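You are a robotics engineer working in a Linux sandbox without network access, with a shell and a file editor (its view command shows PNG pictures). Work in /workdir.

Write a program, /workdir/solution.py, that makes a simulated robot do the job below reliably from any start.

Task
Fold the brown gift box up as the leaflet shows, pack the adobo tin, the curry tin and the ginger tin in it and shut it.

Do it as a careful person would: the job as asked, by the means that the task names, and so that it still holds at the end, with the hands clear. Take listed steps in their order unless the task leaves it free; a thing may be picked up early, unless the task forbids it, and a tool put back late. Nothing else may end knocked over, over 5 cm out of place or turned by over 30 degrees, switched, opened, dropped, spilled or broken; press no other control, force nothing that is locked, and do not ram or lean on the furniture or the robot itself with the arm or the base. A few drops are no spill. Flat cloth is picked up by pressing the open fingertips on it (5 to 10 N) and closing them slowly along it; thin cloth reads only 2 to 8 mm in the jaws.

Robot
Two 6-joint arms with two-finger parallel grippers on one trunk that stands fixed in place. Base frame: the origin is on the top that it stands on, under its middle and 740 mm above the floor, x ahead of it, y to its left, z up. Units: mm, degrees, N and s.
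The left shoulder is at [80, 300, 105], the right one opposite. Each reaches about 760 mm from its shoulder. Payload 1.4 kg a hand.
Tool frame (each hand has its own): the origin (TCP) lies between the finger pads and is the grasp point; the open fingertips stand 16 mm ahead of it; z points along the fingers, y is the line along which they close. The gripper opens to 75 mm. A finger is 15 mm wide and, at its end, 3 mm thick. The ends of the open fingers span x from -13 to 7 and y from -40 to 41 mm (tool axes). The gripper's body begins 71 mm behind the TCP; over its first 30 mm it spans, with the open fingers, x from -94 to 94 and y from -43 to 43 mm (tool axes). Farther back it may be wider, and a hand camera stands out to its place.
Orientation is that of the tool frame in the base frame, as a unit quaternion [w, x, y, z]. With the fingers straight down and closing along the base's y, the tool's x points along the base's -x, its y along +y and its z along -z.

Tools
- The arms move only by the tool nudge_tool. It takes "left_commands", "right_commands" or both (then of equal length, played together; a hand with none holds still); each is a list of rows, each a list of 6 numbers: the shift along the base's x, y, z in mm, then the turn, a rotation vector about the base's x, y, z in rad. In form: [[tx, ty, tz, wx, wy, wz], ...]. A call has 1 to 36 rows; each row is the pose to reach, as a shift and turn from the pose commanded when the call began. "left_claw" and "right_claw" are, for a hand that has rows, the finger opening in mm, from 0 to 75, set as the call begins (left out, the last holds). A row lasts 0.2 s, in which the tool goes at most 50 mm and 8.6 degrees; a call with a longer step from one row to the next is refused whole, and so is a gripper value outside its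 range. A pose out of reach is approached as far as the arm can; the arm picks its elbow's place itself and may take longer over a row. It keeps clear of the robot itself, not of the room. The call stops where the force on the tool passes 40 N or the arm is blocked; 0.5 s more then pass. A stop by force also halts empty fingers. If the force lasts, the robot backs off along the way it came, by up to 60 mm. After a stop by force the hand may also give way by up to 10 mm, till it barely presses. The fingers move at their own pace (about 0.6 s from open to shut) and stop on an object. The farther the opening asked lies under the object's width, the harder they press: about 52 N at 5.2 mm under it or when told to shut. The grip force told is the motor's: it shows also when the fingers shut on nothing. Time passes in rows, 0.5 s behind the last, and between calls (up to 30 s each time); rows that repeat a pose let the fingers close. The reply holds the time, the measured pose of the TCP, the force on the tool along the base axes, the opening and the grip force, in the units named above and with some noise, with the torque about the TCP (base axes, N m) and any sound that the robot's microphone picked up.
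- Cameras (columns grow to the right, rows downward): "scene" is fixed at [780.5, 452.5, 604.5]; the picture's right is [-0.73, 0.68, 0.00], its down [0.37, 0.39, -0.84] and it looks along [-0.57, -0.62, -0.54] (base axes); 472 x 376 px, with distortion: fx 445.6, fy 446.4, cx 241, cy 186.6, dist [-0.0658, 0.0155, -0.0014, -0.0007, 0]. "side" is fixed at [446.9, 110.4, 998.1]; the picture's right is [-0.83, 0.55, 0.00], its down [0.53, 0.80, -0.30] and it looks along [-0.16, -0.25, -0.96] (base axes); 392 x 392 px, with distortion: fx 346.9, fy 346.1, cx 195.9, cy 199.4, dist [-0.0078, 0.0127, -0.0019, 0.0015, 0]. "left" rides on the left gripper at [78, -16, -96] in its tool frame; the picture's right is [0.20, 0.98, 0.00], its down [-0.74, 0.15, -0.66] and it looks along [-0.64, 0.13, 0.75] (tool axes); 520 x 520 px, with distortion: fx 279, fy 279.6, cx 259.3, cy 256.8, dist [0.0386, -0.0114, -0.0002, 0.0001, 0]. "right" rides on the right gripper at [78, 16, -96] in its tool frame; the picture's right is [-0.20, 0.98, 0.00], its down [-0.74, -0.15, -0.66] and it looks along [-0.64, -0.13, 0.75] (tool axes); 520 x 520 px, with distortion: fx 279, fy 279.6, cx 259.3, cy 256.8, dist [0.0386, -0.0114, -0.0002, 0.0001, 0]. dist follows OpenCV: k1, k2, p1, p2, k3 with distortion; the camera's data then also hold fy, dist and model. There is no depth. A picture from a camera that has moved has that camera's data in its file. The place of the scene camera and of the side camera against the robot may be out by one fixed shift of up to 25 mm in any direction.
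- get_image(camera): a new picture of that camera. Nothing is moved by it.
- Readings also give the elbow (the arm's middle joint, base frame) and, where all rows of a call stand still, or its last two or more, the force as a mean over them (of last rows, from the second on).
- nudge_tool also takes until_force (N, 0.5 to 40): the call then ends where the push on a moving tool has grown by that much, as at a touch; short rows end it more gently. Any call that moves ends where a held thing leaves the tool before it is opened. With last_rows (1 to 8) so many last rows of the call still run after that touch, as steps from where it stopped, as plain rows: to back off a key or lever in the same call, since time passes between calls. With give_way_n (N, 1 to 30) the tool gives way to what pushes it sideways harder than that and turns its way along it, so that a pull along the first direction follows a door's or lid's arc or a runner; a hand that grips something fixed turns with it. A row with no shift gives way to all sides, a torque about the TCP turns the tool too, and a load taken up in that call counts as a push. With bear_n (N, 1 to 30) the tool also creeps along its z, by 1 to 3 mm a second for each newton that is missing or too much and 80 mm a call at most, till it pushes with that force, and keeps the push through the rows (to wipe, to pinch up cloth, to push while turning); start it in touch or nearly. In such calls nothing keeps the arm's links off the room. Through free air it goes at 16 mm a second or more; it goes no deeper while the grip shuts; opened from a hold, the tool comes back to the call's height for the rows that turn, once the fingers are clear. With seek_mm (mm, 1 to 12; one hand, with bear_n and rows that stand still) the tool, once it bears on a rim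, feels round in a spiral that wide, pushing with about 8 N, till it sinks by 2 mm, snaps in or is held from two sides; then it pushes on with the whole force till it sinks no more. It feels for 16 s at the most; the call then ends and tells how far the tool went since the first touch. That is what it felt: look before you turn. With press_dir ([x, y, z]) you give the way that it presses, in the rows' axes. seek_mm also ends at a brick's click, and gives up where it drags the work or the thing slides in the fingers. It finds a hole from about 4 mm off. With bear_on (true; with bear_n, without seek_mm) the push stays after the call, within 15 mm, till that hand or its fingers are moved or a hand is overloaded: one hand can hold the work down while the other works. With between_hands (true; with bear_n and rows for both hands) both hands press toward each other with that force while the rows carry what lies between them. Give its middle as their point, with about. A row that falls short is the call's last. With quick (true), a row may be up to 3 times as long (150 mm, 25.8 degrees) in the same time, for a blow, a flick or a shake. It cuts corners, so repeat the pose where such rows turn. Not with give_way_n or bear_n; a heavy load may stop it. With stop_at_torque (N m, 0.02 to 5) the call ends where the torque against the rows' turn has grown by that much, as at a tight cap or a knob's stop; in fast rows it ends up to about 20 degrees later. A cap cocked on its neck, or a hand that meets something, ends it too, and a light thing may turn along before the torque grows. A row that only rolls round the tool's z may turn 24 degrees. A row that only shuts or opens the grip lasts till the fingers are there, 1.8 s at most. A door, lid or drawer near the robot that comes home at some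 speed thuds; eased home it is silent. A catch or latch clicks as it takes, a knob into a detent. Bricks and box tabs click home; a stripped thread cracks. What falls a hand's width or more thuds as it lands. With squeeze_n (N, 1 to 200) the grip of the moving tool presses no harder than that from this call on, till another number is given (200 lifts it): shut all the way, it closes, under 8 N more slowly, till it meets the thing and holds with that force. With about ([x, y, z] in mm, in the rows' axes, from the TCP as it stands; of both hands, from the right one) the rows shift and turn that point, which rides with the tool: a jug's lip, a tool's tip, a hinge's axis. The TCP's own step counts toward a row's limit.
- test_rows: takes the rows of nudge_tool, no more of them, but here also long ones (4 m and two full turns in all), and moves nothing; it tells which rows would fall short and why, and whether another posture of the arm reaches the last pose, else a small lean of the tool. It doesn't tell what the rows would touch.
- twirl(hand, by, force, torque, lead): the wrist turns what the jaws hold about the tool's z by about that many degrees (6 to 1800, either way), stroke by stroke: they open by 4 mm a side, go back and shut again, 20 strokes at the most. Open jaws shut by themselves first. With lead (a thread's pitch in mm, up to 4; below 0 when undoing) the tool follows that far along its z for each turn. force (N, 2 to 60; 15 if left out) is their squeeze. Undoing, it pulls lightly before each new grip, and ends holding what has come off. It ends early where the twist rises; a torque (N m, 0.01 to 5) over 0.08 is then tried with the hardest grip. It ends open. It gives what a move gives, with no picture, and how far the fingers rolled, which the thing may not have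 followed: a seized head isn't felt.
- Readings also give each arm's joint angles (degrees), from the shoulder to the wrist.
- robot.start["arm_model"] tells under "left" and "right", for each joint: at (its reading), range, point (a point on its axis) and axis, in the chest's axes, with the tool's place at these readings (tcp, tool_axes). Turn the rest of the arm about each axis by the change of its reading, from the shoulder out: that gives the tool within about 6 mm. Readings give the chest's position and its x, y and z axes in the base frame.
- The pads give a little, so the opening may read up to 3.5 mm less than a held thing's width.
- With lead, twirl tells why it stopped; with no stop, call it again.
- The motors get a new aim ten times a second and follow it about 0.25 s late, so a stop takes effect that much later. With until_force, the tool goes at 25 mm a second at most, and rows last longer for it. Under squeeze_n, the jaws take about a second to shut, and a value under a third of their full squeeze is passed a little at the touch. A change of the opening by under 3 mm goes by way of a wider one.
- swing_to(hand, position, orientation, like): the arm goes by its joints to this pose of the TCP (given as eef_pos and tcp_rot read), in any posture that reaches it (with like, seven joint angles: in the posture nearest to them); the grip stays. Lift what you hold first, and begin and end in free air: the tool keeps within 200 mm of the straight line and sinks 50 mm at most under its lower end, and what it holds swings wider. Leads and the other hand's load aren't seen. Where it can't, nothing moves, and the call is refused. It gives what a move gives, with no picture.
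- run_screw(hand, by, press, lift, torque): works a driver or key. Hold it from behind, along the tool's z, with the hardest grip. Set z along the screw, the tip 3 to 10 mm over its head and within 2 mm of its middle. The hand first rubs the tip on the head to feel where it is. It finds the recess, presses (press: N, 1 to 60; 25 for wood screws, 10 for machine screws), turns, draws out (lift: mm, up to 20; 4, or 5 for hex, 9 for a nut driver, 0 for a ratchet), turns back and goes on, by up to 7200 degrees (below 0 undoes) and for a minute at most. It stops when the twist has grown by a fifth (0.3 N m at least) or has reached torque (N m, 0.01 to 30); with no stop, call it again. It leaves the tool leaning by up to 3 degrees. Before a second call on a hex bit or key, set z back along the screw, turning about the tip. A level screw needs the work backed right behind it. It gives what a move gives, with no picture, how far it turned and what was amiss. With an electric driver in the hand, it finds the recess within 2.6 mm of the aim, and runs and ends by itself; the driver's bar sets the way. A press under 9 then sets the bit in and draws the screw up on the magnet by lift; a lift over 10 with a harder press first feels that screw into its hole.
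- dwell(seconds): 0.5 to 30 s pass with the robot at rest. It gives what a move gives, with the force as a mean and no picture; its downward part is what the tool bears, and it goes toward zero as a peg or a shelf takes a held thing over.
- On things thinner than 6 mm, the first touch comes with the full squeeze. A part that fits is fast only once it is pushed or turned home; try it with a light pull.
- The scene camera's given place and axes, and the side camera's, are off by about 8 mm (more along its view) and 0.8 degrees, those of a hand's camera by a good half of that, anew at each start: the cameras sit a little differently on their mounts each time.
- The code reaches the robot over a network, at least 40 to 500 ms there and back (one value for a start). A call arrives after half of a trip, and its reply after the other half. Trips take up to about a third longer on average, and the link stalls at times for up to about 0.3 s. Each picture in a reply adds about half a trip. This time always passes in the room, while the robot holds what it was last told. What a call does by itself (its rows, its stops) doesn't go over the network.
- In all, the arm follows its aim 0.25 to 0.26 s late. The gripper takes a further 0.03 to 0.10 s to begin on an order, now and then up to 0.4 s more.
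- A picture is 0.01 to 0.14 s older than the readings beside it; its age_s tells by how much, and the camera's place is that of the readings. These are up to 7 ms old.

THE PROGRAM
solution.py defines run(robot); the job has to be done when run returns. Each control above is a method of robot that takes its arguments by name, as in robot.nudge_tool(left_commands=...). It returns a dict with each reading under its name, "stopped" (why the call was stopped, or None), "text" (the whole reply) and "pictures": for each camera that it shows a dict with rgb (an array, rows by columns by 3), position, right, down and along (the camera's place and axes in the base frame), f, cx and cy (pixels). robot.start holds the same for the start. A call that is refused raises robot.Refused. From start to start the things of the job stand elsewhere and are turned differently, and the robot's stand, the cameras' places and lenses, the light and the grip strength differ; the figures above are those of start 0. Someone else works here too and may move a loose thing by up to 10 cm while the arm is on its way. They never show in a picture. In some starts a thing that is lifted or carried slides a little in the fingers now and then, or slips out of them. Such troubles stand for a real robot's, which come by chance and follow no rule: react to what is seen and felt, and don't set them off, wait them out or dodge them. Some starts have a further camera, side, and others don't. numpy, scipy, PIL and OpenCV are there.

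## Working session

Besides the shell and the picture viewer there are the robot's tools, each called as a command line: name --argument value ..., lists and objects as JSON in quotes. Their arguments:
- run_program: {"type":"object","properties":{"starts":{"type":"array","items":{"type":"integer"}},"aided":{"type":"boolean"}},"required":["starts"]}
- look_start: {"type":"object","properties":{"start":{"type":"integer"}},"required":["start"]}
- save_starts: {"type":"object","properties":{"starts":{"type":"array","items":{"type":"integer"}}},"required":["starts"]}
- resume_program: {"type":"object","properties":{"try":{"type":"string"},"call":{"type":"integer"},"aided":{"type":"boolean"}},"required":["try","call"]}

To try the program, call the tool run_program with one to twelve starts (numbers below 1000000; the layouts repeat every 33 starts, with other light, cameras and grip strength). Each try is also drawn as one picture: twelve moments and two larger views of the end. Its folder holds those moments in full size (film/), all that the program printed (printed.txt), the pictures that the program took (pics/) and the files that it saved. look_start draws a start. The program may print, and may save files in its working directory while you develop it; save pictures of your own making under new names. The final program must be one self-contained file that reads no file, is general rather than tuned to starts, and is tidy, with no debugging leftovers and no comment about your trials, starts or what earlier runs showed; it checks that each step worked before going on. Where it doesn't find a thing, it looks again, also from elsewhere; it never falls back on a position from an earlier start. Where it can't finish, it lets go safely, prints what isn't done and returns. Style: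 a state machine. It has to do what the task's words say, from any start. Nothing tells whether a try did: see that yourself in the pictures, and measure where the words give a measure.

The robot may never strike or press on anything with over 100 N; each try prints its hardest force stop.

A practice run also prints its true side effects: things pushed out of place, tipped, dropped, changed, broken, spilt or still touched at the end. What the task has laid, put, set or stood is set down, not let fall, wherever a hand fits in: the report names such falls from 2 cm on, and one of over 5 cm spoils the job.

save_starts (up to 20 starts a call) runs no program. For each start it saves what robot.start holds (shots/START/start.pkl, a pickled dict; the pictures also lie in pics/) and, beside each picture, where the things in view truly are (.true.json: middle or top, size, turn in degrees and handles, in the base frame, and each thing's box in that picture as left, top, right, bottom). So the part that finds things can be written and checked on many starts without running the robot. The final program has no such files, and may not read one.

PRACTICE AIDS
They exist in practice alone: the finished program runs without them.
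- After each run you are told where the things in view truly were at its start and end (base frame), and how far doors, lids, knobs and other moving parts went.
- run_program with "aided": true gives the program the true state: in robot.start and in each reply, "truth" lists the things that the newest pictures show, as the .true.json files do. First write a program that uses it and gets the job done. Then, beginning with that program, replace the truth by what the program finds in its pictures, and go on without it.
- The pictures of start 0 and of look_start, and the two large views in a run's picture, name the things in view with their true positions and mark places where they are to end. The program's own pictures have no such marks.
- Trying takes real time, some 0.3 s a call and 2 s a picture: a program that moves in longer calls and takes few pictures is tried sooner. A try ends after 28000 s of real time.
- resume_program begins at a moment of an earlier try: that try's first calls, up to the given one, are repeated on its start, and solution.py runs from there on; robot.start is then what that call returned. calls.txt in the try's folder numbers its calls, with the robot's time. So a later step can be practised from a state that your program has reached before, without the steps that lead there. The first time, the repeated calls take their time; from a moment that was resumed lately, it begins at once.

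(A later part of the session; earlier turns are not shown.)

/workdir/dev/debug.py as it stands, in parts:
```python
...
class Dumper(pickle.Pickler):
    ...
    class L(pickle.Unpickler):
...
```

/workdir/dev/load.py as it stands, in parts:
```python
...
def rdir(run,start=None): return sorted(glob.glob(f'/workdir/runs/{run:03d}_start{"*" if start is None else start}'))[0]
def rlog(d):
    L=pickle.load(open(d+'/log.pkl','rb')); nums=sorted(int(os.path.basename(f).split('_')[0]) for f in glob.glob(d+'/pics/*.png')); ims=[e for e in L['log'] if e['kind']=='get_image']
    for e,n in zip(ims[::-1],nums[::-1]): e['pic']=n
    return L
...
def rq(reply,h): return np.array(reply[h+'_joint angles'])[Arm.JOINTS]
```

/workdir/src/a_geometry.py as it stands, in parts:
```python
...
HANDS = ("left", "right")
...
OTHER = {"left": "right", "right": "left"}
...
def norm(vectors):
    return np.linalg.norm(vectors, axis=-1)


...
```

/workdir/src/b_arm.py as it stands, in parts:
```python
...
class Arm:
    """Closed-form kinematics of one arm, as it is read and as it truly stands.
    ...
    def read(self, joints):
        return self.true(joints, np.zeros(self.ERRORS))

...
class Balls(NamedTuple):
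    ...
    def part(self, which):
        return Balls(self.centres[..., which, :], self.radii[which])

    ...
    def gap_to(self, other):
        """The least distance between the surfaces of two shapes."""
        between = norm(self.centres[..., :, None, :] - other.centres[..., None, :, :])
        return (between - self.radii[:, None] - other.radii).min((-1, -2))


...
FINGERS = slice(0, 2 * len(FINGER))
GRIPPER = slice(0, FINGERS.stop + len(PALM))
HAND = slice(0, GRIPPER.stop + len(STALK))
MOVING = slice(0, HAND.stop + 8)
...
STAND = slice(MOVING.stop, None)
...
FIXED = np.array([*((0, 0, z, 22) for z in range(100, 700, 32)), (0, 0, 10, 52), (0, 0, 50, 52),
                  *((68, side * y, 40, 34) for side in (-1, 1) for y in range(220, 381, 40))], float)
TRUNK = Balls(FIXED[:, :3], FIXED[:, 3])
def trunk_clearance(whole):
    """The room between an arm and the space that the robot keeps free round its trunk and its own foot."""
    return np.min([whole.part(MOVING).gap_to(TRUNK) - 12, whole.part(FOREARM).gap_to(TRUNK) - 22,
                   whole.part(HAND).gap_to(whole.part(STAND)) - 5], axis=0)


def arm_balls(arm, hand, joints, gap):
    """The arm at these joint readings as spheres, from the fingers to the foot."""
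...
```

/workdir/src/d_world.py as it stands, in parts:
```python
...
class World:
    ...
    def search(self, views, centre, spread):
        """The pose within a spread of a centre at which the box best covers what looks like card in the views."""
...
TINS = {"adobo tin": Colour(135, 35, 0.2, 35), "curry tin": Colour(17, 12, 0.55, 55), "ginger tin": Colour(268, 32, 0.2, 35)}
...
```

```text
truly, at the start (base frame, mm): brown gift box middle [281.0, 190.0, 2.0], turned 71.0 degrees; adobo tin middle [116.0, 598.0, 17.0], turned -83.0 degrees; brown gift box inside top [277.0, 192.0, 3.0], turned 71.0 degrees; curry tin middle [201.0, 623.0, 17.0], turned -74.0 degrees; ginger tin middle [285.0, 648.0, 17.0], turned -65.0 degrees; brown gift box right front ear middle [413.0, 281.0, 2.0], turned to -0.0 degrees (shut 90.0, open 0.0); brown gift box right outer wall middle [325.0, 319.0, 2.0], turned to 0.0 degrees (shut 90.0, open 0.0); brown gift box right wall top middle [337.0, 353.0, 2.0], turned to 0.0 degrees (shut 90.0, open 0.0); brown gift box right inner wall middle [348.0, 386.0, 2.0], turned to 0.0 degrees (shut 90.0, open 0.0); brown gift box front wall middle [372.0, 159.0, 2.0], turned to 0.0 degrees (shut 90.0, open 0.0); brown gift box right back ear middle [233.0, 343.0, 2.0], turned to 0.0 degrees (shut 90.0, open 0.0); brown gift box back wall middle [189.0, 222.0, 2.0], turned to -0.0 degrees (shut 90.0, open 0.0); brown gift box left front ear middle [329.0, 38.0, 2.0], turned to -0.0 degrees (shut 90.0, open 0.0); brown gift box right lid wing middle [136.0, 363.0, 2.0], turned to 0.0 degrees (shut 90.0, open 0.0); brown gift box left outer wall middle [236.0, 62.0, 2.0], turned to 0.0 degrees (shut 90.0, open 0.0); brown gift box lid middle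 [100.0, 252.0, 2.0], turned to -0.0 degrees (shut 90.0, open 0.0)
truly, at the end (base frame, mm): brown gift box middle [357.0, 115.0, 2.0], turned -87.0 degrees; white tin board middle [202.0, 623.0, 4.0], turned -74.0 degrees; brown gift box left wall top middle [351.0, 215.0, 67.0], turned to 90.7 degrees (shut 90.0, open 0.0); brown gift box left outer wall middle [351.0, 219.0, 34.0], turned to 89.5 degrees (shut 90.0, open 0.0); brown gift box left front ear middle [313.0, 213.0, 35.0], turned to 89.5 degrees (shut 90.0, open 0.0); brown gift box left inner wall middle [352.0, 212.0, 34.0], turned to 88.6 degrees (shut 90.0, open 0.0); brown gift box left lid wing middle [356.0, 208.0, 40.0], turned to 89.1 degrees (shut 90.0, open 0.0); brown gift box right wall top middle [363.0, 15.0, 67.0], turned to 90.1 degrees (shut 90.0, open 0.0); brown gift box lid middle [361.0, 116.0, 64.0], turned to 94.1 degrees (shut 90.0, open 0.0); brown gift box right front ear middle [324.0, 13.0, 35.0], turned to 89.5 degrees (shut 90.0, open 0.0); brown gift box right outer wall middle [363.0, 12.0, 34.0], turned to 89.5 degrees (shut 90.0, open 0.0); brown gift box tuck flap middle [297.0, 112.0, 33.0], turned to 85.0 degrees (shut 90.0, open 0.0); brown gift box front wall middle [290.0, 112.0, 34.0], turned to 84.7 degrees (shut 90.0, open 0.0); brown gift box right inner wall middle [362.0, 19.0, 35.0], turned to 89.3 degrees (shut 90.0, open 0.0); brown gift box back wall middle [422.0, 119.0, 34.0], turned to 88.0 degrees (shut 90.0, open 0.0)
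truly, parts that move: brown gift box right front ear turns from 90 (shut) to 0 (open) degrees: -0 at the start, -0 to 151.5 on the way, 89.5 at the end; brown gift box right outer wall turns from 90 (shut) to 0 (open) degrees: 0 at the start, -0.3 to 90.4 on the way, 89.5 at the end; brown gift box right wall top turns from 90 (shut) to 0 (open) degrees: 0 at the start, 0 to 99.2 on the way, 90.1 at the end; brown gift box right inner wall turns from 90 (shut) to 0 (open) degrees: 0 at the start, 0 to 111.8 on the way, 89.3 at the end; brown gift box front wall turns from 90 (shut) to 0 (open) degrees: 0 at the start, -4.3 to 95.2 on the way, 84.7 at the end; brown gift box right back ear turns from 90 (shut) to 0 (open) degrees: 0 at the start, -30.4 to 157.7 on the way, 89.5 at the end; brown gift box back wall turns from 90 (shut) to 0 (open) degrees: -0 at the start, -0.9 to 148.6 on the way, 88 at the end; brown gift box left front ear turns from 90 (shut) to 0 (open) degrees: -0 at the start, -0 to 153.3 on the way, 89.5 at the end
['424:finish'] setbacks 0 cpu 101

start 92: the program ran to its end; ended at 1122 s after 464 calls; force stops 0; side effects: none; picture: runs/098_start92/film.png
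truly, at the start (base frame, mm): brown gift box middle [300.0, -200.0, 2.0], turned 79.0 degrees; adobo tin middle [164.0, 186.0, 17.0], turned -93.0 degrees; brown gift box inside top [296.0, -200.0, 3.0], turned 79.0 degrees; curry tin middle [251.0, 195.0, 17.0], turned -84.0 degrees; ginger tin middle [339.0, 204.0, 17.0], turned -75.0 degrees; brown gift box left front ear middle [369.0, -345.0, 2.0], turned to -0.0 degrees (shut 90.0, open 0.0); brown gift box front wall middle [394.0, -219.0, 2.0], turned to 0.0 degrees (shut 90.0, open 0.0); brown gift box left outer wall middle [274.0, -334.0, 2.0], turned to 0.0 degrees (shut 90.0, open 0.0); brown gift box left wall top middle [267.0, -369.0, 2.0], turned to 0.0 degrees (shut 90.0, open 0.0); white tin board middle [251.0, 195.0, 4.0], turned -84.0 degrees; brown gift box left inner wall middle [260.0, -404.0, 2.0], turned to 0.0 degrees (shut 90.0, open 0.0); brown gift box right front ear middle [418.0, -92.0, 2.0], turned to -0.0 degrees (shut 90.0, open 0.0); brown gift box left back ear middle [182.0, -309.0, 2.0], turned to 0.0 degrees (shut 90.0, open 0.0); brown gift box back wall middle [205.0, -182.0, 2.0], turned to -0.0 degrees (shut 90.0, open 0.0); brown gift box right outer wall middle [326.0, -67.0, 2.0], turned to 0.0 degrees (shut 90.0, open 0.0); brown gift box right wall top middle [333.0, -32.0, 2.0], turned to 0.0 degrees (shut 90.0, open 0.0)
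truly, at the end (base frame, mm): brown gift box middle [387.0, -345.0, 2.0], turned -95.0 degrees; adobo tin middle [363.0, -394.0, 12.0], turned -47.0 degrees; curry tin middle [373.0, -343.0, 12.0], turned -177.0 degrees; brown gift box left front ear middle [357.0, -242.0, 35.0], turned to 89.5 degrees (shut 90.0, open 0.0); brown gift box left wall top middle [395.0, -245.0, 66.0], turned to 91.6 degrees (shut 90.0, open 0.0); brown gift box left lid wing middle [394.0, -252.0, 69.0], turned to 88.5 degrees (shut 90.0, open 0.0); brown gift box left outer wall middle [395.0, -241.0, 34.0], turned to 89.5 degrees (shut 90.0, open 0.0); brown gift box left inner wall middle [395.0, -249.0, 34.0], turned to 87.8 degrees (shut 90.0, open 0.0); brown gift box tuck flap middle [331.0, -340.0, 88.0], turned to 93.8 degrees (shut 90.0, open 0.0); brown gift box right lid wing middle [379.0, -437.0, 69.0], turned to 88.5 degrees (shut 90.0, open 0.0); brown gift box right wall top middle [379.0, -445.0, 66.0], turned to 91.8 degrees (shut 90.0, open 0.0); brown gift box lid middle [397.0, -345.0, 91.0], turned to 70.0 degrees (shut 90.0, open 0.0); brown gift box right front ear middle [341.0, -441.0, 35.0], turned to 89.5 degrees (shut 90.0, open 0.0); brown gift box right inner wall middle [379.0, -441.0, 34.0], turned to 87.6 degrees (shut 90.0, open 0.0); brown gift box right outer wall middle [379.0, -448.0, 34.0], turned to 89.5 degrees (shut 90.0, open 0.0); brown gift box front wall middle [320.0, -339.0, 34.0], turned to 84.9 degrees (shut 90.0, open 0.0)
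truly, parts that move: brown gift box left front ear turns from 90 (shut) to 0 (open) degrees: -0 at the start, -0 to 149 on the way, 89.5 at the end; brown gift box front wall turns from 90 (shut) to 0 (open) degrees: 0 at the start, -4.3 to 93.7 on the way, 84.9 at the end; brown gift box left outer wall turns from 90 (shut) to 0 (open) degrees: 0 at the start, -0.5 to 90.4 on the way, 89.5 at the end; brown gift box left wall top turns from 90 (shut) to 0 (open) degrees: 0 at the start, 0 to 99 on the way, 91.6 at the end; brown gift box left inner wall turns from 90 (shut) to 0 (open) degrees: 0 at the start, 0 to 106.6 on the way, 87.8 at the end; brown gift box right front ear turns from 90 (shut) to 0 (open) degrees: -0 at the start, -0 to 152.5 on the way, 89.5 at the end; brown gift box left back ear turns from 90 (shut) to 0 (open) degrees: 0 at the start, -28.2 to 159.5 on the way, 89.5 at the end; brown gift box back wall turns from 90 (shut) to 0 (open) degrees: -0 at the start, -1.2 to 92.1 on the way, 86.8 at the end
press_lid: the place [ 381. -282.  153.] is out of reach
press_lid: the place [ 383. -281.  152.] is out of reach
press_lid: the place [ 378. -281.  152.] is out of reach
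press_lid: the place [ 379. -282.  153.] is out of reach
press_lid: the place [ 377. -281.  152.] is out of reach
press_lid: the place [ 377. -281.  152.] is out of reach
['464:press_lid'] setbacks 6 cpu 162

start 93: the program ran to its end; ended at 271 s after 113 calls; force stops 0; side effects: gb board was pushed out of place; picture: runs/098_start93/film.png
truly, at the start (base frame, mm): brown gift box middle [265.0, -307.0, 2.0], turned 125.0 degrees; adobo tin middle [375.0, 114.0, 17.0], turned 110.0 degrees; brown gift box inside top [262.0, -309.0, 3.0], turned 125.0 degrees; curry tin middle [297.0, 72.0, 17.0], turned 119.0 degrees; ginger tin middle [220.0, 30.0, 17.0], turned 128.0 degrees; brown gift box left front ear middle [417.0, -359.0, 2.0], turned to -0.0 degrees (shut 90.0, open 0.0); brown gift box front wall middle [344.0, -252.0, 2.0], turned to 0.0 degrees (shut 90.0, open 0.0); brown gift box left outer wall middle [342.0, -419.0, 2.0], turned to 0.0 degrees (shut 90.0, open 0.0); brown gift box left wall top middle [363.0, -448.0, 2.0], turned to 0.0 degrees (shut 90.0, open 0.0); brown gift box left inner wall middle [383.0, -477.0, 2.0], turned to 0.0 degrees (shut 90.0, open 0.0); brown gift box right front ear middle [270.0, -147.0, 2.0], turned to -0.0 degrees (shut 90.0, open 0.0); brown gift box left back ear middle [260.0, -467.0, 2.0], turned to 0.0 degrees (shut 90.0, open 0.0); brown gift box back wall middle [186.0, -362.0, 2.0], turned to -0.0 degrees (shut 90.0, open 0.0); brown gift box right outer wall middle [187.0, -195.0, 2.0], turned to 0.0 degrees (shut 90.0, open 0.0); white tin board middle [297.0, 72.0, 4.0], turned 119.0 degrees; brown gift box right wall top middle [167.0, -166.0, 2.0], turned to 0.0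 degrees (shut 90.0, open 0.0)
truly, at the end (base frame, mm): brown gift box middle [377.0, -150.0, 2.0], turned 154.0 degrees; adobo tin middle [380.0, 155.0, 17.0], turned 86.0 degrees; brown gift box inside top [375.0, -154.0, 3.0], turned 154.0 degrees; curry tin middle [292.0, 147.0, 17.0], turned 96.0 degrees; ginger tin middle [205.0, 137.0, 17.0], turned 105.0 degrees; brown gift box right wall top middle [223.0, -75.0, 2.0], turned to -0.1 degrees (shut 90.0, open 0.0); brown gift box right outer wall middle [255.0, -90.0, 2.0], turned to 0.2 degrees (shut 90.0, open 0.0); brown gift box right inner wall middle [191.0, -59.0, 2.0], turned to 0.1 degrees (shut 90.0, open 0.0); brown gift box right back ear middle [220.0, -179.0, 2.0], turned to 0.0 degrees (shut 90.0, open 0.0); brown gift box right front ear middle [304.0, -8.0, 2.0], turned to 0.7 degrees (shut 90.0, open 0.0); brown gift box right lid wing middle [188.0, -272.0, 2.0], turned to 0.0 degrees (shut 90.0, open 0.0); brown gift box back wall middle [335.0, -237.0, 2.0], turned to 0.0 degrees (shut 90.0, open 0.0); white tin board middle [292.0, 148.0, 4.0], turned 96.0 degrees; brown gift box front wall middle [420.0, -64.0, 2.0], turned to 0.4 degrees (shut 90.0, open 0.0); brown gift box lid middle [293.0, -322.0, 2.0], turned to -0.0 degrees (shut 90.0, open 0.0); brown gift box tuck flap middle [253.0, -404.0, 2.0], turned to 0.0 degrees (shut 90.0, open 0.0)
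truly, parts that move: brown gift box left front ear turns from 90 (shut) to 0 (open) degrees: -0 at the start, -0 to -0 on the way, 0 at the end; brown gift box front wall turns from 90 (shut) to 0 (open) degrees: 0 at the start, 0 to 0.4 on the way, 0.4 at the end; brown gift box left outer wall turns from 90 (shut) to 0 (open) degrees: 0 at the start, 0 to 0.4 on the way, 0.1 at the end; brown gift box left wall top turns from 90 (shut) to 0 (open) degrees: 0 at the start, -0.1 to 0 on the way, -0 at the end; brown gift box left inner wall turns from 90 (shut) to 0 (open) degrees: 0 at the start, -0.1 to 0 on the way, -0.1 at the end; brown gift box right front ear turns from 90 (shut) to 0 (open) degrees: -0 at the start, -0 to 0.9 on the way, 0.7 at the end; brown gift box left back ear turns from 90 (shut) to 0 (open) degrees: 0 at the start, 0 to 0 on the way, 0 at the end; brown gift box back wall turns from 90 (shut) to 0 (open) degrees: -0 at the start, -0 to -0 on the way, 0 at the end
lift_ear: the place [ 576. -142.   69.] is out of reach
lift_ear: the place [ 576. -143.   69.] is out of reach
lift_ear: the place [ 576. -143.   69.] is out of reach
lift_ear: the place [ 576. -143.   69.] is out of reach
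lift_ear: the place [ 576. -143.   69.] is out of reach
lift_ear: the place [ 576. -143.   69.] is out of reach
['112:lift_ear'] setbacks 6 cpu 86

start 94: the program ran to its end; ended at 976 s after 438 calls; force stops 0; side effects: none; picture: runs/098_start94/film.png
truly, at the start (base frame, mm): brown gift box middle [230.0, 190.0, 2.0], turned 123.0 degrees; adobo tin middle [67.0, 594.0, 17.0], turned -76.0 degrees; brown gift box inside top [227.0, 188.0, 3.0], turned 123.0 degrees; curry tin middle [148.0, 627.0, 17.0], turned -67.0 degrees; ginger tin middle [230.0, 661.0, 17.0], turned -58.0 degrees; brown gift box front wall middle [311.0, 242.0, 2.0], turned to 0.0 degrees (shut 90.0, open 0.0); brown gift box left front ear middle [380.0, 133.0, 2.0], turned to -0.0 degrees (shut 90.0, open 0.0); brown gift box right front ear middle [241.0, 350.0, 2.0], turned to -0.0 degrees (shut 90.0, open 0.0); brown gift box left outer wall middle [303.0, 75.0, 2.0], turned to 0.0 degrees (shut 90.0, open 0.0); brown gift box right outer wall middle [157.0, 305.0, 2.0], turned to 0.0 degrees (shut 90.0, open 0.0); brown gift box left wall top middle [323.0, 45.0, 2.0], turned to 0.0 degrees (shut 90.0, open 0.0); brown gift box right wall top middle [137.0, 335.0, 2.0], turned to 0.0 degrees (shut 90.0, open 0.0); brown gift box left inner wall middle [342.0, 16.0, 2.0], turned to 0.0 degrees (shut 90.0, open 0.0); brown gift box right inner wall middle [118.0, 365.0, 2.0], turned to 0.0 degrees (shut 90.0, open 0.0); brown gift box back wall middle [149.0, 138.0, 2.0], turned to -0.0 degrees (shut 90.0, open 0.0); brown gift box left back ear middle [219.0, 30.0, 2.0], turned to 0.0 degrees (shut 90.0, open 0.0)
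truly, at the end (base frame, mm): brown gift box middle [359.0, 100.0, 2.0], turned -90.0 degrees; white tin board middle [148.0, 628.0, 4.0], turned -68.0 degrees; brown gift box left wall top middle [358.0, 200.0, 67.0], turned to 90.3 degrees (shut 90.0, open 0.0); brown gift box left front ear middle [320.0, 200.0, 35.0], turned to 89.5 degrees (shut 90.0, open 0.0); brown gift box left outer wall middle [358.0, 204.0, 34.0], turned to 89.6 degrees (shut 90.0, open 0.0); brown gift box left inner wall middle [358.0, 197.0, 34.0], turned to 89.0 degrees (shut 90.0, open 0.0); brown gift box left lid wing middle [361.0, 193.0, 40.0], turned to 89.1 degrees (shut 90.0, open 0.0); brown gift box right wall top middle [359.0, 0.0, 67.0], turned to 89.2 degrees (shut 90.0, open 0.0); brown gift box right front ear middle [321.0, 0.0, 35.0], turned to 89.5 degrees (shut 90.0, open 0.0); brown gift box right outer wall middle [359.0, -3.0, 34.0], turned to 89.6 degrees (shut 90.0, open 0.0); brown gift box right inner wall middle [359.0, 4.0, 35.0], turned to 90.2 degrees (shut 90.0, open 0.0); brown gift box front wall middle [292.0, 100.0, 34.0], turned to 84.6 degrees (shut 90.0, open 0.0); brown gift box lid middle [362.0, 100.0, 64.0], turned to 93.4 degrees (shut 90.0, open 0.0); brown gift box tuck flap middle [299.0, 100.0, 33.0], turned to 85.8 degrees (shut 90.0, open 0.0); brown gift box back wall middle [423.0, 100.0, 34.0], turned to 88.7 degrees (shut 90.0, open 0.0)
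truly, parts that move: brown gift box front wall turns from 90 (shut) to 0 (open) degrees: 0 at the start, -2.9 to 93.1 on the way, 84.6 at the end; brown gift box left front ear turns from 90 (shut) to 0 (open) degrees: -0 at the start, -0 to 151.6 on the way, 89.5 at the end; brown gift box right front ear turns from 90 (shut) to 0 (open) degrees: -0 at the start, -0 to 154.8 on the way, 89.5 at the end; brown gift box left outer wall turns from 90 (shut) to 0 (open) degrees: 0 at the start, -0.4 to 90.5 on the way, 89.6 at the end; brown gift box right outer wall turns from 90 (shut) to 0 (open) degrees: 0 at the start, -0.3 to 90.4 on the way, 89.6 at the end; brown gift box left wall top turns from 90 (shut) to 0 (open) degrees: 0 at the start, -0.1 to 94.5 on the way, 90.3 at the end; brown gift box right wall top turns from 90 (shut) to 0 (open) degrees: 0 at the start, 0 to 98.4 on the way, 89.2 at the end; brown gift box left inner wall turns from 90 (shut) to 0 (open) degrees: 0 at the start, 0 to 111 on the way, 89 at the end
['436:finish'] setbacks 0 cpu 100
```

```bash
cd /workdir
grep -A14 "== .* fetch_tin" runs/098_start89/notes.txt | cut -c1-260 | head -40; echo; tail -42 runs/098_start92/notes.txt | cut -c1-200 | head -26; echo; cut -c1-220 runs/098_start81/notes.txt | head -40; echo; cut -c1-200 runs/098_start93/notes.txt | head -12; echo; grep -B8 -A12 "TROUBLE the crease" runs/098_start85/notes.txt | cut -c1-200
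```

```text
== 254 fetch_tin
   station [ 344. -128. -105.] room 25
272 L 347,-129,256 e-1,-4,-0
   !! 278 the arm would meet the robot's body; short by 12.0 mm and 2.0 degrees)
   !! 279 the arm would meet the robot's body; short by 22.0 mm and 3.0 degrees)
TROUBLE an arm fell short of its aim @ fetch_tin reach_tin move play send
== 279 recover
291 L 347,-129,255 e-1,-4,-1
== 291 fetch_tin
   station [ 336. -125. -106.] room 25
   !! 299  the arm would meet the robot's body; short by 7.0 mm and 1.0 degrees)
   !! 300 the arm would meet the robot's body; short by 18.0 mm and 3.0 degrees)
TROUBLE an arm fell short of its aim @ fetch_tin reach_tin move play send
== 300 recover
311 L 347,-129,255 e-1,-4,-1
== 311 fetch_tin
   station [ 333. -135. -112.] room 25
329 L 334,-133,248 e-1,-3,-1
   !! 336  the arm would meet the robot's body; short by 4.0 mm and 0.0 degrees)
   !! 337 the arm would meet the robot's body; short by 13.0 mm and 3.0 degrees)
   !! 338 the arm would meet the robot's body; short by 24.0 mm and 2.0 degrees)
TROUBLE an arm fell short of its aim @ fetch_tin reach_tin move play send
== 338 recover
349 L 335,-133,248 e-0,-3,-1
== 349 fetch_tin
   station [ 348. -125. -106.] room 25
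   !! 357 the arm would meet the robot's body; short by 11.0 mm and 3.0 degrees)
   !! 358 the arm would meet the robot's body; short by 21.0 mm and 1.0 degrees)
TROUBLE an arm fell short of its aim @ fetch_tin reach_tin move play send
== 358 recover
370 L 335,-133,248 e-0,-3,-1
== 370 fetch_tin
   station [ 338. -128. -108.] room 25
   !! 378  the arm would meet the robot's body; short by 3.0 mm and 1.0 degrees)
   !! 379 the arm would meet the robot's body; short by 15.0 mm and 1.0 degrees)
TROUBLE an arm fell short of its aim @ fetch_tin reach_tin move play send
== 379 recover
390 L 335,-133,248 e-0,-3,-1
== 390 fetch_tin
   station [ 340. -131. -106.] room 25

== 305 stow_tin
   curry tin at [ 4. -2. 12.] true [334.0, -137.0, 12.0]
== 316 fetch_tin
== 325 stow_tin
   ginger tin at [ 5. 41. 12.] true [354.0, -95.0, 12.0]
== 336 fold_wings
   station [ 348. -142. -110.] room 14
342 L 349,-141,250 e3,3,0
   station [ 388. -344.  -94.] room 25
362 L 387,-338,266 e4,6,1 li=49/47 fl=-12 lw=88/88 rw=92/96
== 362 crease_lid
384 L 390,-343,266 e5,4,0 li=68/68 rw=86/88
== 384 tuck
409 L 394,-340,266 e7,5,1 fl=93/94
== 409 press_lid
TROUBLE the place [ 381. -282.  153.] is out of reach @ press_lid do approach make_room reach
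== 409 recover
   unseen rw
422 L 396,-340,264 e9,5,-1 lw=96/88 rw=73/88
== 422 press_lid
TROUBLE the place [ 383. -281.  152.] is out of reach @ press_lid do approach make_room reach
== 422 recover
   unseen lw
   unseen lw
434 L 392,-339,266 e5,6,1
== 434 press_lid

== 0 survey
== 32 drag_to_edge
   station [ 118. -183.   18.] room -83
45 L 129,-168,18 e0,-1,-1
   station [ 118. -184.   18.] room -77
== 45 lift_ear
   station [282. -14.  70.] room -0
61 L 278,-22,67 e2,-1,-1 rfe=52/50
== 61 bend_front
   station [304.  -4. 103.] room -11
77 L 297,-20,105 e1,-2,-0 fr=30/31
== 77 turn_round
   station [ 208. -239.  268.] room -77
   !! 88 the arm would meet the robot's body; short by 13.0 mm and 2.0 degrees)
   !! 89 the arm would meet the robot's body; short by 26.0 mm and 5.0 degrees)
TROUBLE an arm fell short of its aim @ turn_round carry move play send
== 89 recover
   !! 92 heard: thud
   unseen b l f lbe lo li lw rbe ro ri rw
   unseen b l f lbe lo li lw rbe ro ri rw
   unseen b l f lbe lo li lw rbe ro ri rw
104 L 517,-35,224 e3,592,56 t170 fr=92 ba=96
== 104 turn_round
TROUBLE the right hand has not got the front wall @ turn_round hold_front take check_grip
== 112 recover
   unseen b l f lbe lo li lw rbe ro ri rw
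   unseen b l f lbe lo li lw rbe ro ri rw
   unseen b l f lbe lo li lw rbe ro ri rw
127 L 483,-65,224 e-31,562,56 t170 ba=103 lo=10 ri=7 rw=11
== 127 turn_round
TROUBLE the right hand has not got the front wall @ turn_round hold_front take check_grip
== 135 recover
   unseen f b l f lfe lbe lo li lw rfe rbe ro ri rw
   unseen f b l f lfe lbe lo li lw rfe rbe ro ri rw
   unseen f b l f lfe lbe lo li lw rfe rbe ro ri rw
150 L 571,14,226 e57,641,58 t170 li=-5 lbe=-11 li=34 rfe=5 ro=5
== 150 turn_round
TROUBLE the place [501.  33. 112.] is out of reach @ turn_round hold_front take do approach make_room reach
== 151 recover
   unseen b l f lbe lo li lw rfe rbe ro ri rw

== 0 survey
== 32 drag_to_edge
   station [403.  -7. 125.] room -72
44 L 372,-61,160 e3,-0,-0
   station [ 379. -196.  160.] room -542
56 L 383,-193,152 e3,0,-1
   station [ 380. -145.  152.] room -468
68 L 380,-150,154 e3,-0,-0
   station [ 380. -150.  154.] room -482
== 68 lift_ear
TROUBLE the place [ 576. -142.   69.] is out of reach @ lift_ear take do approach make_room reach
== 68 recover

   !! 194 heard: click, click
207 L 305,-256,267 e11,3,1 ba=83/87 lfe=85/90 lbe=84/90 lo=92/90 lt=93/93 li=93/86
== 207 fold_ears
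   station [ 374. -157. -111.] room 25
222 L 373,-159,249 e8,3,2
   unseen rfe
   unseen rfe
243 L 377,-153,250 e6,4,2 ba=89/87 rfe=0/91 rbe=92/88
TROUBLE the crease 'right front ear' stands at only 0 degrees @ fold_ears confirm
== 243 recover
   unseen rfe
   unseen rfe
258 L 379,-151,249 e8,6,1 rfe=89/91 rt=5/1
== 258 roll_side
   station [ 365. -143. -109.] room 25
273 L 370,-140,250 e12,4,1
   !! 292 heard: click, click
305 L 368,-144,252 e6,1,1 rbe=84/90 ro=90/90 rt=90/90 ri=90/89
== 305 fetch_tin
   station [ 348. -124. -111.] room 25
323 L 348,-123,248 e6,3,1
```

```bash
cd /workdir && cat > tmp/jumps.py <<'E'
exec(open('dev/load.py').read())
import re
for d in sorted(sum((glob.glob(f'runs/{int(r):03d}_*') for r in sys.argv[1:]),[])):
    try: L=rlog(d)
    except Exception: continue
    S=L['start']; st=[(int(a),b) for a,b in re.findall(r'== (\d+) (\w+)',open(d+'/notes.txt').read())]
    if 'arm_model' not in S: continue
    arms={h:Arm(S['arm_model'][h],np.array(S['chest position'])) for h in HANDS}
    last={}; touched={}; out=[]
    for e in L['log']:
        r=e['reply']
        if e['kind']=='nudge_tool':
            for n,(c,_) in last.items():
                for h in HANDS:
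                    p=np.array(r[h+'_eef_pos']); 
                    if h+'_commands' in e['args'] and ((r[h+'_finger_gap']<57 and norm((p-c)[:2])<(260 if 'box' in n else 60) and p[2]<200) or (p[2]<35 and 'box' in n)): touched[n]=True
        for t in r.get('truth') or []:
            n=t['name']
            if n in TINS or n=='brown gift box':
                c=np.array(t['centre'])
                if n in last and not touched.get(n) and norm(c-last[n][0])>15 and last[n][0][2]!=12: out.append(f"{n[:5]}@{e['n']}:{([b for a,b in st if a<e['n']] or ['?'])[-1]}{(c-last[n][0]).astype(int)}")
                last[n]=(c,e['n']); touched[n]=False
    if out: print(d[5:],' '.join(out[:5]))
E
python3 tmp/jumps.py 91 93 94 95 96 98; grep -A1 "fold_wings" runs/09[68]_*/notes.txt | grep -c station; for d in runs/09[68]_*; do grep -B2 "== .* crease_lid" $d/notes.txt | grep station | head -1; done
```

```text
091_start1 brown@179:crease_back[14 93 24] curry@179:crease_back[-13  24   0] ginge@179:crease_back[-21  37   0] brown@182:fold_ears[ 85 -48 -23]
091_start12 brown@148:recover[129  -7  30]
091_start16 brown@123:recover[-3  0 17] brown@125:recover[ 20 -52  33] brown@128:recover[ 7 31 -4] brown@132:recover[-32  63  10]
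091_start22 adobo@54:lift_ear[27 47  0] curry@54:lift_ear[16 30  0] brown@234:recover[  0   5 -22]
091_start27 adobo@38:drag_to_edge[ 5 50  0] curry@38:drag_to_edge[-5 87  0] ginge@38:drag_to_edge[-15 124   0]
091_start31 brown@125:recover[ 19 -21  -5]
091_start4 brown@129:crease_back[-63 119   1]
091_start7 brown@163:recover[-24  -9 -22]
093_start1 brown@130:recover[-11  -1 -13]
093_start2 brown@119:recover[-61 -45   0]
093_start29 brown@121:recover[-46  41   0]
093_start7 brown@107:recover[-44 -40   0]
094_start0 adobo@67:lift_ear[-26   2   0] curry@67:lift_ear[-21   8   0] ginge@67:lift_ear[-17  13   0] brown@135:recover[  1 -20   0] adobo@192:turn_round[-15 -24   0]
094_start1 adobo@348:stow_tin[ 33 -83  43] adobo@351:stow_tin[ -31 -267  -85] curry@365:stow_tin[ 88 -57  41] curry@368:stow_tin[  -6 -194  -77] ginge@382:stow_tin[143 -27  42]
094_start16 adobo@397:stow_tin[  84 -302   43] adobo@400:stow_tin[ 130 -238  -88] curry@414:stow_tin[  12 -296   46] curry@417:stow_tin[ 105 -165  -91] ginge@431:stow_tin[ -62 -291   47]
094_start2 adobo@298:fetch_tin[31 -3  0] adobo@321:stow_tin[198 -37  41] adobo@324:stow_tin[ -40 -266  -88] curry@360:stow_tin[135 -77  41] curry@363:stow_tin[ -17 -189  -81]
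094_start24 adobo@483:stow_tin[  74 -220   42] adobo@486:stow_tin[ -35 -266  -90] curry@500:stow_tin[ 117 -316   42] curry@503:stow_tin[ -16 -193  -92] ginge@517:stow_tin[ 150 -420   42]
094_start29 adobo@330:stow_tin[ 144 -315   43] adobo@333:stow_tin[  67 -262  -89] curry@347:stow_tin[  74 -402   47] curry@350:stow_tin[  63 -189  -83] ginge@364:stow_tin[  12 -483   50]
094_start31 adobo@288:stow_tin[ 165 -356   41] adobo@291:stow_tin[  96 -252  -91] curry@305:stow_tin[  84 -384   45] curry@308:stow_tin[  79 -178  -92] ginge@322:stow_tin[   1 -420   46]
094_start7 adobo@336:stow_tin[65 -8 44] adobo@339:stow_tin[ -16 -269  -86] curry@349:fetch_tin[55  0  0]
095_start0 adobo@67:lift_ear[-62  11   0] curry@67:lift_ear[-52  21   0] ginge@67:lift_ear[-43  31   0] adobo@307:stow_tin[   3 -274  -89] curry@330:stow_tin[ 107 -117   38]
095_start1 adobo@289:stow_tin[ 33 -75  38] adobo@292:stow_tin[ -27 -272  -87] curry@309:stow_tin[ 90 -50  39] curry@312:stow_tin[  -6 -195  -87] ginge@329:stow_tin[157 -18  46]
095_start2 brown@109:raise_back[14 -4 12] adobo@300:stow_tin[205 -16  38] adobo@303:stow_tin[  -6 -272  -83] curry@320:stow_tin[117 -57  41] curry@323:stow_tin[   4 -190  -86]
095_start24 adobo@288:stow_tin[  60 -221   39] adobo@291:stow_tin[ -18 -276  -88] curry@308:stow_tin[  99 -322   41] curry@311:stow_tin[   1 -201  -89] ginge@328:stow_tin[ 133 -426   41]
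095_start29 brown@200:fold_ears[  18 -160    0] adobo@286:stow_tin[ 151 -300   42] adobo@289:stow_tin[  61 -267  -88] curry@306:stow_tin[  83 -386   43] curry@309:stow_tin[  55 -188  -90]
095_start31 adobo@285:stow_tin[ 169 -352   41] adobo@288:stow_tin[  90 -250  -91] curry@305:stow_tin[  89 -387   42] curry@308:stow_tin[  78 -177  -91] ginge@325:stow_tin[   3 -416   43]
095_start7 adobo@373:stow_tin[  23 -274  -91] curry@390:stow_tin[137 -24  39] curry@393:stow_tin[  28 -195  -88] ginge@410:stow_tin[223 -47  37] ginge@413:stow_tin[  33 -120  -89]
096_start33 adobo@287:stow_tin[ -30 -274  -89] curry@304:stow_tin[  80 -109   41] curry@307:stow_tin[  -8 -198  -93] ginge@324:stow_tin[ 151 -193   42] ginge@327:stow_tin[  12 -126  -92]
096_start34 adobo@315:stow_tin[ 30 -81  40] adobo@318:stow_tin[  -5 -273  -89] curry@335:stow_tin[ 87 -45  41] curry@338:stow_tin[  10 -195  -92] ginge@355:stow_tin[149 -15  40]
096_start36 adobo@302:stow_tin[189  12  43] adobo@305:stow_tin[  11 -273  -86] curry@322:stow_tin[ 89 -36  43] curry@325:stow_tin[  23 -194  -88] ginge@342:stow_tin[ -2 -85  41]
096_start39 adobo@309:stow_tin[ 176 -120   37] adobo@312:stow_tin[ -18 -271  -87] curry@329:stow_tin[  92 -102   41] curry@332:stow_tin[   3 -194  -90] ginge@349:stow_tin[ 12 -81  40]
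096_start45 adobo@291:stow_tin[ 262 -143   39] adobo@295:stow_tin[  99 -252  -86] curry@312:stow_tin[ 184 -191   40] curry@315:stow_tin[  85 -177  -88] ginge@332:stow_tin[ 105 -223   37]
096_start46 adobo@283:stow_tin[ 129 -144   35] adobo@286:stow_tin[ -22 -271  -86] curry@303:stow_tin[ 72 -99  40] curry@306:stow_tin[  -2 -199  -90] ginge@323:stow_tin[ 20 -54  40]
096_start47 adobo@301:stow_tin[ 202 -228   42] adobo@304:stow_tin[ 124 -244  -83] curry@321:stow_tin[ 131 -288   41] curry@324:stow_tin[ 102 -168  -82] ginge@341:stow_tin[  61 -353   42]
096_start50 adobo@295:stow_tin[  74 -157   41] adobo@298:stow_tin[ -64 -265  -85] curry@315:stow_tin[ 33 -98  41] curry@318:stow_tin[ -33 -187  -86] ginge@338:stow_tin[  -3 -120  -87]
096_start53 adobo@285:stow_tin[ 204 -321   40] adobo@288:stow_tin[  91 -259  -87] curry@307:stow_tin[ 131 -409   41] curry@310:stow_tin[  66 -109  -88] ginge@327:stow_tin[  42 -405   41]
096_start55 adobo@300:stow_tin[ -49 -261  -86] curry@317:stow_tin[ 87 -55  40] curry@320:stow_tin[ -23 -192  -86] ginge@337:stow_tin[ 145 -135   39] ginge@340:stow_tin[   4 -122  -86]
096_start63 adobo@286:stow_tin[ -48 -268  -90] curry@303:stow_tin[102 -40  40] curry@306:stow_tin[ -18 -197  -89] ginge@323:stow_tin[ 174 -105   40] ginge@326:stow_tin[   6 -124  -89]
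096_start64 adobo@296:stow_tin[ 175 -343   40] adobo@299:stow_tin[  95 -253  -87]
098_start74 adobo@274:stow_tin[194 -66  39] adobo@277:stow_tin[   9 -276  -78] curry@294:stow_tin[102 -89  41] curry@297:stow_tin[  17 -193  -92] ginge@314:stow_tin[  14 -105   39]
098_start76 adobo@284:stow_tin[ 112 -221   39] adobo@287:stow_tin[ -34 -275  -87] curry@304:stow_tin[  91 -164   41] curry@307:stow_tin[  -5 -197  -88] ginge@324:stow_tin[  76 -105   41]
098_start77 adobo@283:stow_tin[186   1  39] adobo@286:stow_tin[ -45 -272  -88] curry@303:stow_tin[ 91 -62  41] curry@306:stow_tin[ -18 -196  -89] ginge@323:stow_tin[   4 -120   40]
098_start81 brown@54:lift_ear[156 150  -1] brown@93:recover[ 34 -77 -23] brown@94:recover[  89 -101 -130] brown@95:recover[ 44   2 -46]
098_start84 adobo@290:stow_tin[  27 -391   43] adobo@293:stow_tin[  86 -259  -86] curry@310:stow_tin[  62 -332   43] curry@313:stow_tin[  72 -184  -87] ginge@330:stow_tin[  96 -278   40]
098_start85 adobo@333:stow_tin[  6 -78  40] adobo@336:stow_tin[ -63 -268  -90] curry@353:stow_tin[  70 -170   40] curry@356:stow_tin[  -6 -129  -91] ginge@373:stow_tin[ 202 -174   37]
098_start87 adobo@289:stow_tin[ 87 -69  40] adobo@292:stow_tin[ -48 -263  -87] curry@309:stow_tin[130 -68  40] curry@312:stow_tin[   5 -121  -89] ginge@329:stow_tin[229  13  40]
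098_start91 adobo@287:stow_tin[ 127 -335   44] adobo@290:stow_tin[  89 -261  -90] curry@307:stow_tin[  51 -386   44] curry@310:stow_tin[  74 -180  -91] ginge@327:stow_tin[ -31 -436   45]
098_start92 adobo@286:stow_tin[203 -99  41] adobo@289:stow_tin[ -57 -266  -92] curry@306:stow_tin[ 105 -139   39] curry@309:stow_tin[ -22 -197  -89] ginge@326:stow_tin[  12 -175   43]
098_start93 adobo@38:drag_to_edge[ 5 41  0] curry@38:drag_to_edge[-5 74  0] ginge@38:drag_to_edge[-15 107   0]
098_start94 adobo@299:stow_tin[ 171 -318   41] adobo@302:stow_tin[  96 -255  -87] curry@319:stow_tin[  98 -401   42] curry@322:stow_tin[  65 -106  -90] ginge@339:stow_tin[  11 -407   43]
20
   station [ 360. -109.  270.] room 6
   station [ 344. -124.  268.] room 9
   station [ 347. -127.  -92.] room 6
   station [ 350. -125.  -93.] room 13
   station [351. 123. -86.] room 13
   station [ 349. -135.  -95.] room 7
   station [345. 115. -88.] room 14
   station [ 340. -105.  -92.] room 7
   station [352. 122. 272.] room 16
   station [ 337. -127.  -92.] room 9
   station [ 330. -148.  -98.] room 8
   station [ 347. -128.  -94.] room 7
   station [ 324. -134.  265.] room 9
   station [ 354. -130.  -93.] room 7
   station [333. 133. 275.] room 12
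   station [ 424. -103.  -87.] room 7
   station [ 350. -127.  268.] room 17
   station [347. 120. 273.] room 10
   station [ 388. -344.  -94.] room 25
   station [362. 107. 271.] room 12
```

```bash
cd /workdir && cat > tmp/body.py <<'E'
exec(open('dev/load.py').read())
import re
# clearances by parts at the sent command for calls that were / were not refused for the body
for d in sorted(sum((glob.glob(f'runs/{int(r):03d}_*') for r in sys.argv[1:]),[])):
    try: L=rlog(d)
    except Exception: continue
    S=L['start']
    if 'arm_model' not in S: continue
    arms={h:Arm(S['arm_model'][h],np.array(S['chest position'])) for h in HANDS}; k=0
    for e in L['log']:
        r=e['reply']
        if e['kind']=='nudge_tool' and "meet the robot" in r['text']:
            h=re.search(r"(left|right) hand out of reach",r['text'])[1]; q=rq(r,h); b=arm_balls(arms[h],h,q,r[h+'_finger_gap']); o=arm_balls(arms[OTHER[h]],OTHER[h],rq(r,OTHER[h]),r[OTHER[h]+'_finger_gap'])
            m=b.part(MOVING); G=lambda A,B:(norm(A.centres[:,None]-B.centres)-A.radii[:,None]-B.radii)
            g1=G(m,TRUNK); g2=G(b.part(HAND),b.part(STAND)); k+=1
            if k<4: print(d[5:],e['n'],h,'q',q.round(),'trunk',round(g1.min()),np.unravel_index(g1.argmin(),g1.shape),'stand',round(g2.min()),np.unravel_index(g2.argmin(),g2.shape),'other',round(b.gap_to(o)),'tc',round(trunk_clearance(b)))
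E
python3 tmp/body.py 90 91 93 94 95 96 98 | sed 's/np.int64//g'; python3 -c "
exec(open('dev/load.py').read()); print(FINGERS,GRIPPER,HAND,MOVING,len(FIXED))
L=rlog(rdir(98,89)); print([e for e in L['log'] if e['n']==279][0]['reply']['text'][-600:])"
```

```text
090_start0 73 left q [ 81.  47.  65.  59. 146.  83.] trunk 6 ((32), (21)) stand 279 ((25), (0)) other 37 tc -6
090_start0 76 left q [ 81.  47.  63.  61. 146.  84.] trunk 4 ((32), (21)) stand 278 ((25), (0)) other 36 tc -8
090_start0 79 left q [ 81.  47.  63.  61. 146.  84.] trunk 5 ((32), (21)) stand 278 ((25), (0)) other 36 tc -7
090_start9 118 right q [ 88.  32. 146. -85. 126. -77.] trunk -15 ((33), (20)) stand 169 ((28), (0)) other 139 tc -27
090_start9 121 right q [ 88.  32. 146. -85. 127. -77.] trunk -16 ((33), (20)) stand 169 ((28), (0)) other 137 tc -28
090_start9 124 right q [ 88.  32. 146. -85. 127. -77.] trunk -15 ((33), (20)) stand 169 ((28), (0)) other 135 tc -27
091_start12 113 right q [ 82.  40. 137. -84. 122. -80.] trunk 10 ((35), (20)) stand 191 ((28), (0)) other 117 tc -12
091_start12 114 right q [ 83.  40. 137. -84. 122. -80.] trunk 9 ((35), (20)) stand 192 ((28), (0)) other 116 tc -13
091_start12 121 right q [ 87.  35. 141. -84. 128. -80.] trunk -8 ((28), (20)) stand 181 ((28), (0)) other 126 tc -20
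091_start13 83 right q [-48. -52. 161.  26.  48. -36.] trunk 6 ((32), (25)) stand 30 ((32), (2)) other 394 tc -6
091_start13 84 right q [-48. -53. 161.  29.  47. -37.] trunk 2 ((32), (25)) stand 24 ((32), (2)) other 393 tc -10
091_start13 87 right q [-48. -53. 161.  29.  47. -38.] trunk 2 ((32), (25)) stand 25 ((32), (2)) other 393 tc -10
091_start16 111 right q [ 82.  34. 139. -89. 126. -72.] trunk 19 ((35), (20)) stand 185 ((28), (0)) other 126 tc -3
091_start16 113 right q [ 83.  34. 137. -85. 127. -72.] trunk 15 ((35), (20)) stand 190 ((28), (0)) other 119 tc -7
091_start16 119 right q [ 85.  32. 136. -82. 128. -72.] trunk 9 ((35), (20)) stand 194 ((28), (0)) other 111 tc -13
091_start22 222 left q [ 76.  54.  41.  83. 118.  84.] trunk 27 ((32), (21)) stand 261 ((25), (0)) other 54 tc 15
091_start22 223 left q [ 76.  54.  41.  83. 118.  84.] trunk 27 ((32), (21)) stand 261 ((25), (0)) other 54 tc 15
091_start22 251 right q [-52. -11. 127.  84.  85.  18.] trunk 24 ((9), (25)) stand 10 ((9), (2)) other 479 tc 5
091_start31 110 right q [ 83.  33. 141. -87. 125. -75.] trunk 16 ((28), (20)) stand 181 ((28), (0)) other 130 tc -5
091_start31 112 right q [ 83.  33. 141. -87. 125. -76.] trunk 16 ((28), (20)) stand 181 ((28), (0)) other 130 tc -5
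091_start31 116 right q [ 84.  34. 140. -87. 123. -77.] trunk 13 ((28), (20)) stand 182 ((28), (0)) other 126 tc -9
091_start4 140 right q [-10. -30. 138.  78.  64.  76.] trunk 60 ((10), (21)) stand -1 ((17), (2)) other 440 tc -6
091_start4 141 right q [-10. -30. 138.  78.  64.  77.] trunk 62 ((10), (21)) stand 0 ((17), (2)) other 439 tc -5
091_start4 152 right q [ 18. -39. 138.  73.  69.  96.] trunk 59 ((10), (21)) stand 6 ((17), (2)) other 373 tc 1
091_start7 71 right q [-50. -51. 162.  27.  43. -40.] trunk 5 ((32), (25)) stand 34 ((32), (2)) other 390 tc -7
091_start7 148 left q [ 84.  31. 144. -84. 115. -78.] trunk 9 ((33), (20)) stand 175 ((28), (0)) other 131 tc -3
091_start7 150 left q [ 84.  31. 144. -85. 116. -79.] trunk 9 ((33), (20)) stand 174 ((28), (0)) other 131 tc -4
093_start2 136 right q [  12.  -28.  140.   64.   89. -113.] trunk 87 ((19), (22)) stand 32 ((25), (2)) other 474 tc 27
094_start2 299 left q [ 59. -30. 145.  55.  68. -56.] trunk 5 ((11), (26)) stand 22 ((32), (2)) other 344 tc -7
094_start2 300 left q [ 59. -30. 145.  54.  68. -56.] trunk 5 ((11), (26)) stand 22 ((32), (2)) other 343 tc -7
094_start2 335 left q [ 45. -18. 140.  44.  88.  -2.] trunk 34 ((32), (26)) stand 4 ((32), (2)) other 352 tc -1
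095_start0 344 left q [ 17. -34. 131.  78.  86. -47.] trunk 51 ((9), (27)) stand 6 ((11), (2)) other 463 tc 1
095_start0 360 left q [ 20. -38. 136.  74.  74. -57.] trunk 39 ((9), (26)) stand 5 ((13), (2)) other 444 tc 0
095_start0 363 left q [ 21. -38. 136.  74.  75. -57.] trunk 39 ((9), (27)) stand 3 ((13), (2)) other 445 tc -2
095_start1 405 right q [-12. -55. 139.  52.  66. -28.] trunk 71 ((32), (24)) stand -2 ((32), (2)) other 115 tc -7
095_start1 406 right q [-11. -55. 139.  51.  66. -28.] trunk 71 ((32), (24)) stand -1 ((32), (2)) other 115 tc -6
095_start1 407 right q [-11. -55. 139.  51.  66. -28.] trunk 71 ((32), (24)) stand -1 ((32), (2)) other 115 tc -6
095_start31 396 left q [ 19. -54. 141.  46.  85. -23.] trunk 73 ((32), (28)) stand 3 ((32), (2)) other 214 tc -2
095_start31 397 left q [ 19. -54. 141.  46.  84. -23.] trunk 73 ((32), (28)) stand 3 ((32), (2)) other 213 tc -2
095_start31 398 left q [ 19. -54. 141.  46.  84. -23.] trunk 73 ((32), (28)) stand 3 ((32), (2)) other 213 tc -2
098_start74 266 left q [  54.  -22.  141.   69.   67. -115.] trunk 5 ((10), (26)) stand 15 ((16), (2)) other 354 tc -7
098_start74 269 left q [  54.  -22.  141.   68.   67. -115.] trunk 5 ((12), (26)) stand 15 ((16), (2)) other 354 tc -7
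098_start74 271 left q [  54.  -22.  141.   68.   68. -115.] trunk 13 ((12), (26)) stand 16 ((24), (2)) other 363 tc 1
098_start81 88 right q [ 61. -16. 133.  60.  87. -15.] trunk 53 ((1), (21)) stand 7 ((32), (2)) other 319 tc 2
098_start81 89 right q [ 61. -16. 133.  60.  87. -15.] trunk 53 ((1), (21)) stand 7 ((32), (2)) other 319 tc 2
098_start89 278 left q [  48.  -26.  141.   72.   69. -115.] trunk 6 ((10), (26)) stand 3 ((16), (2)) other 370 tc -6
098_start89 279 left q [  48.  -26.  141.   72.   69. -115.] trunk 6 ((10), (26)) stand 3 ((16), (2)) other 369 tc -6
098_start89 299 left q [  49.  -26.  141.   72.   69. -115.] trunk 7 ((10), (26)) stand 5 ((16), (2)) other 368 tc -5
slice(0, 18, None) slice(0, 29, None) slice(0, 33, None) slice(0, 41, None) 31
: the arm would meet the robot's body; short by 22.0 mm and 3.0 degrees)
right_eef_pos: [294.6, -467.9, 148.4]
right_tcp_rot: [0.004, 0.336, 0.942, 0.017]
right_wrist_force: [-0.7, 1.5, -1.1]
right_wrist_torque: [-0.06, 0.01, -0.07]
right_finger_gap: 75.0
right_grasp_force: 0.0
right_joint angles: [-37.1, 13.6, 0.0, 84.0, 82.5, 88.0, 2.2]
right_elbow: [124.2, -350.4, 361.6]
left joints allow a turn about the tool's z of: [0.0, 0.0]
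right joints allow a turn about the tool's z of: [120.0, -120.0]
chest position: [-0.0, -0.2, 105.0]
chest axes: [[1.0, 0.0, 0.0], [0.0, 1.0, 0.0], [0.0, 0.0, 1.0]]
```

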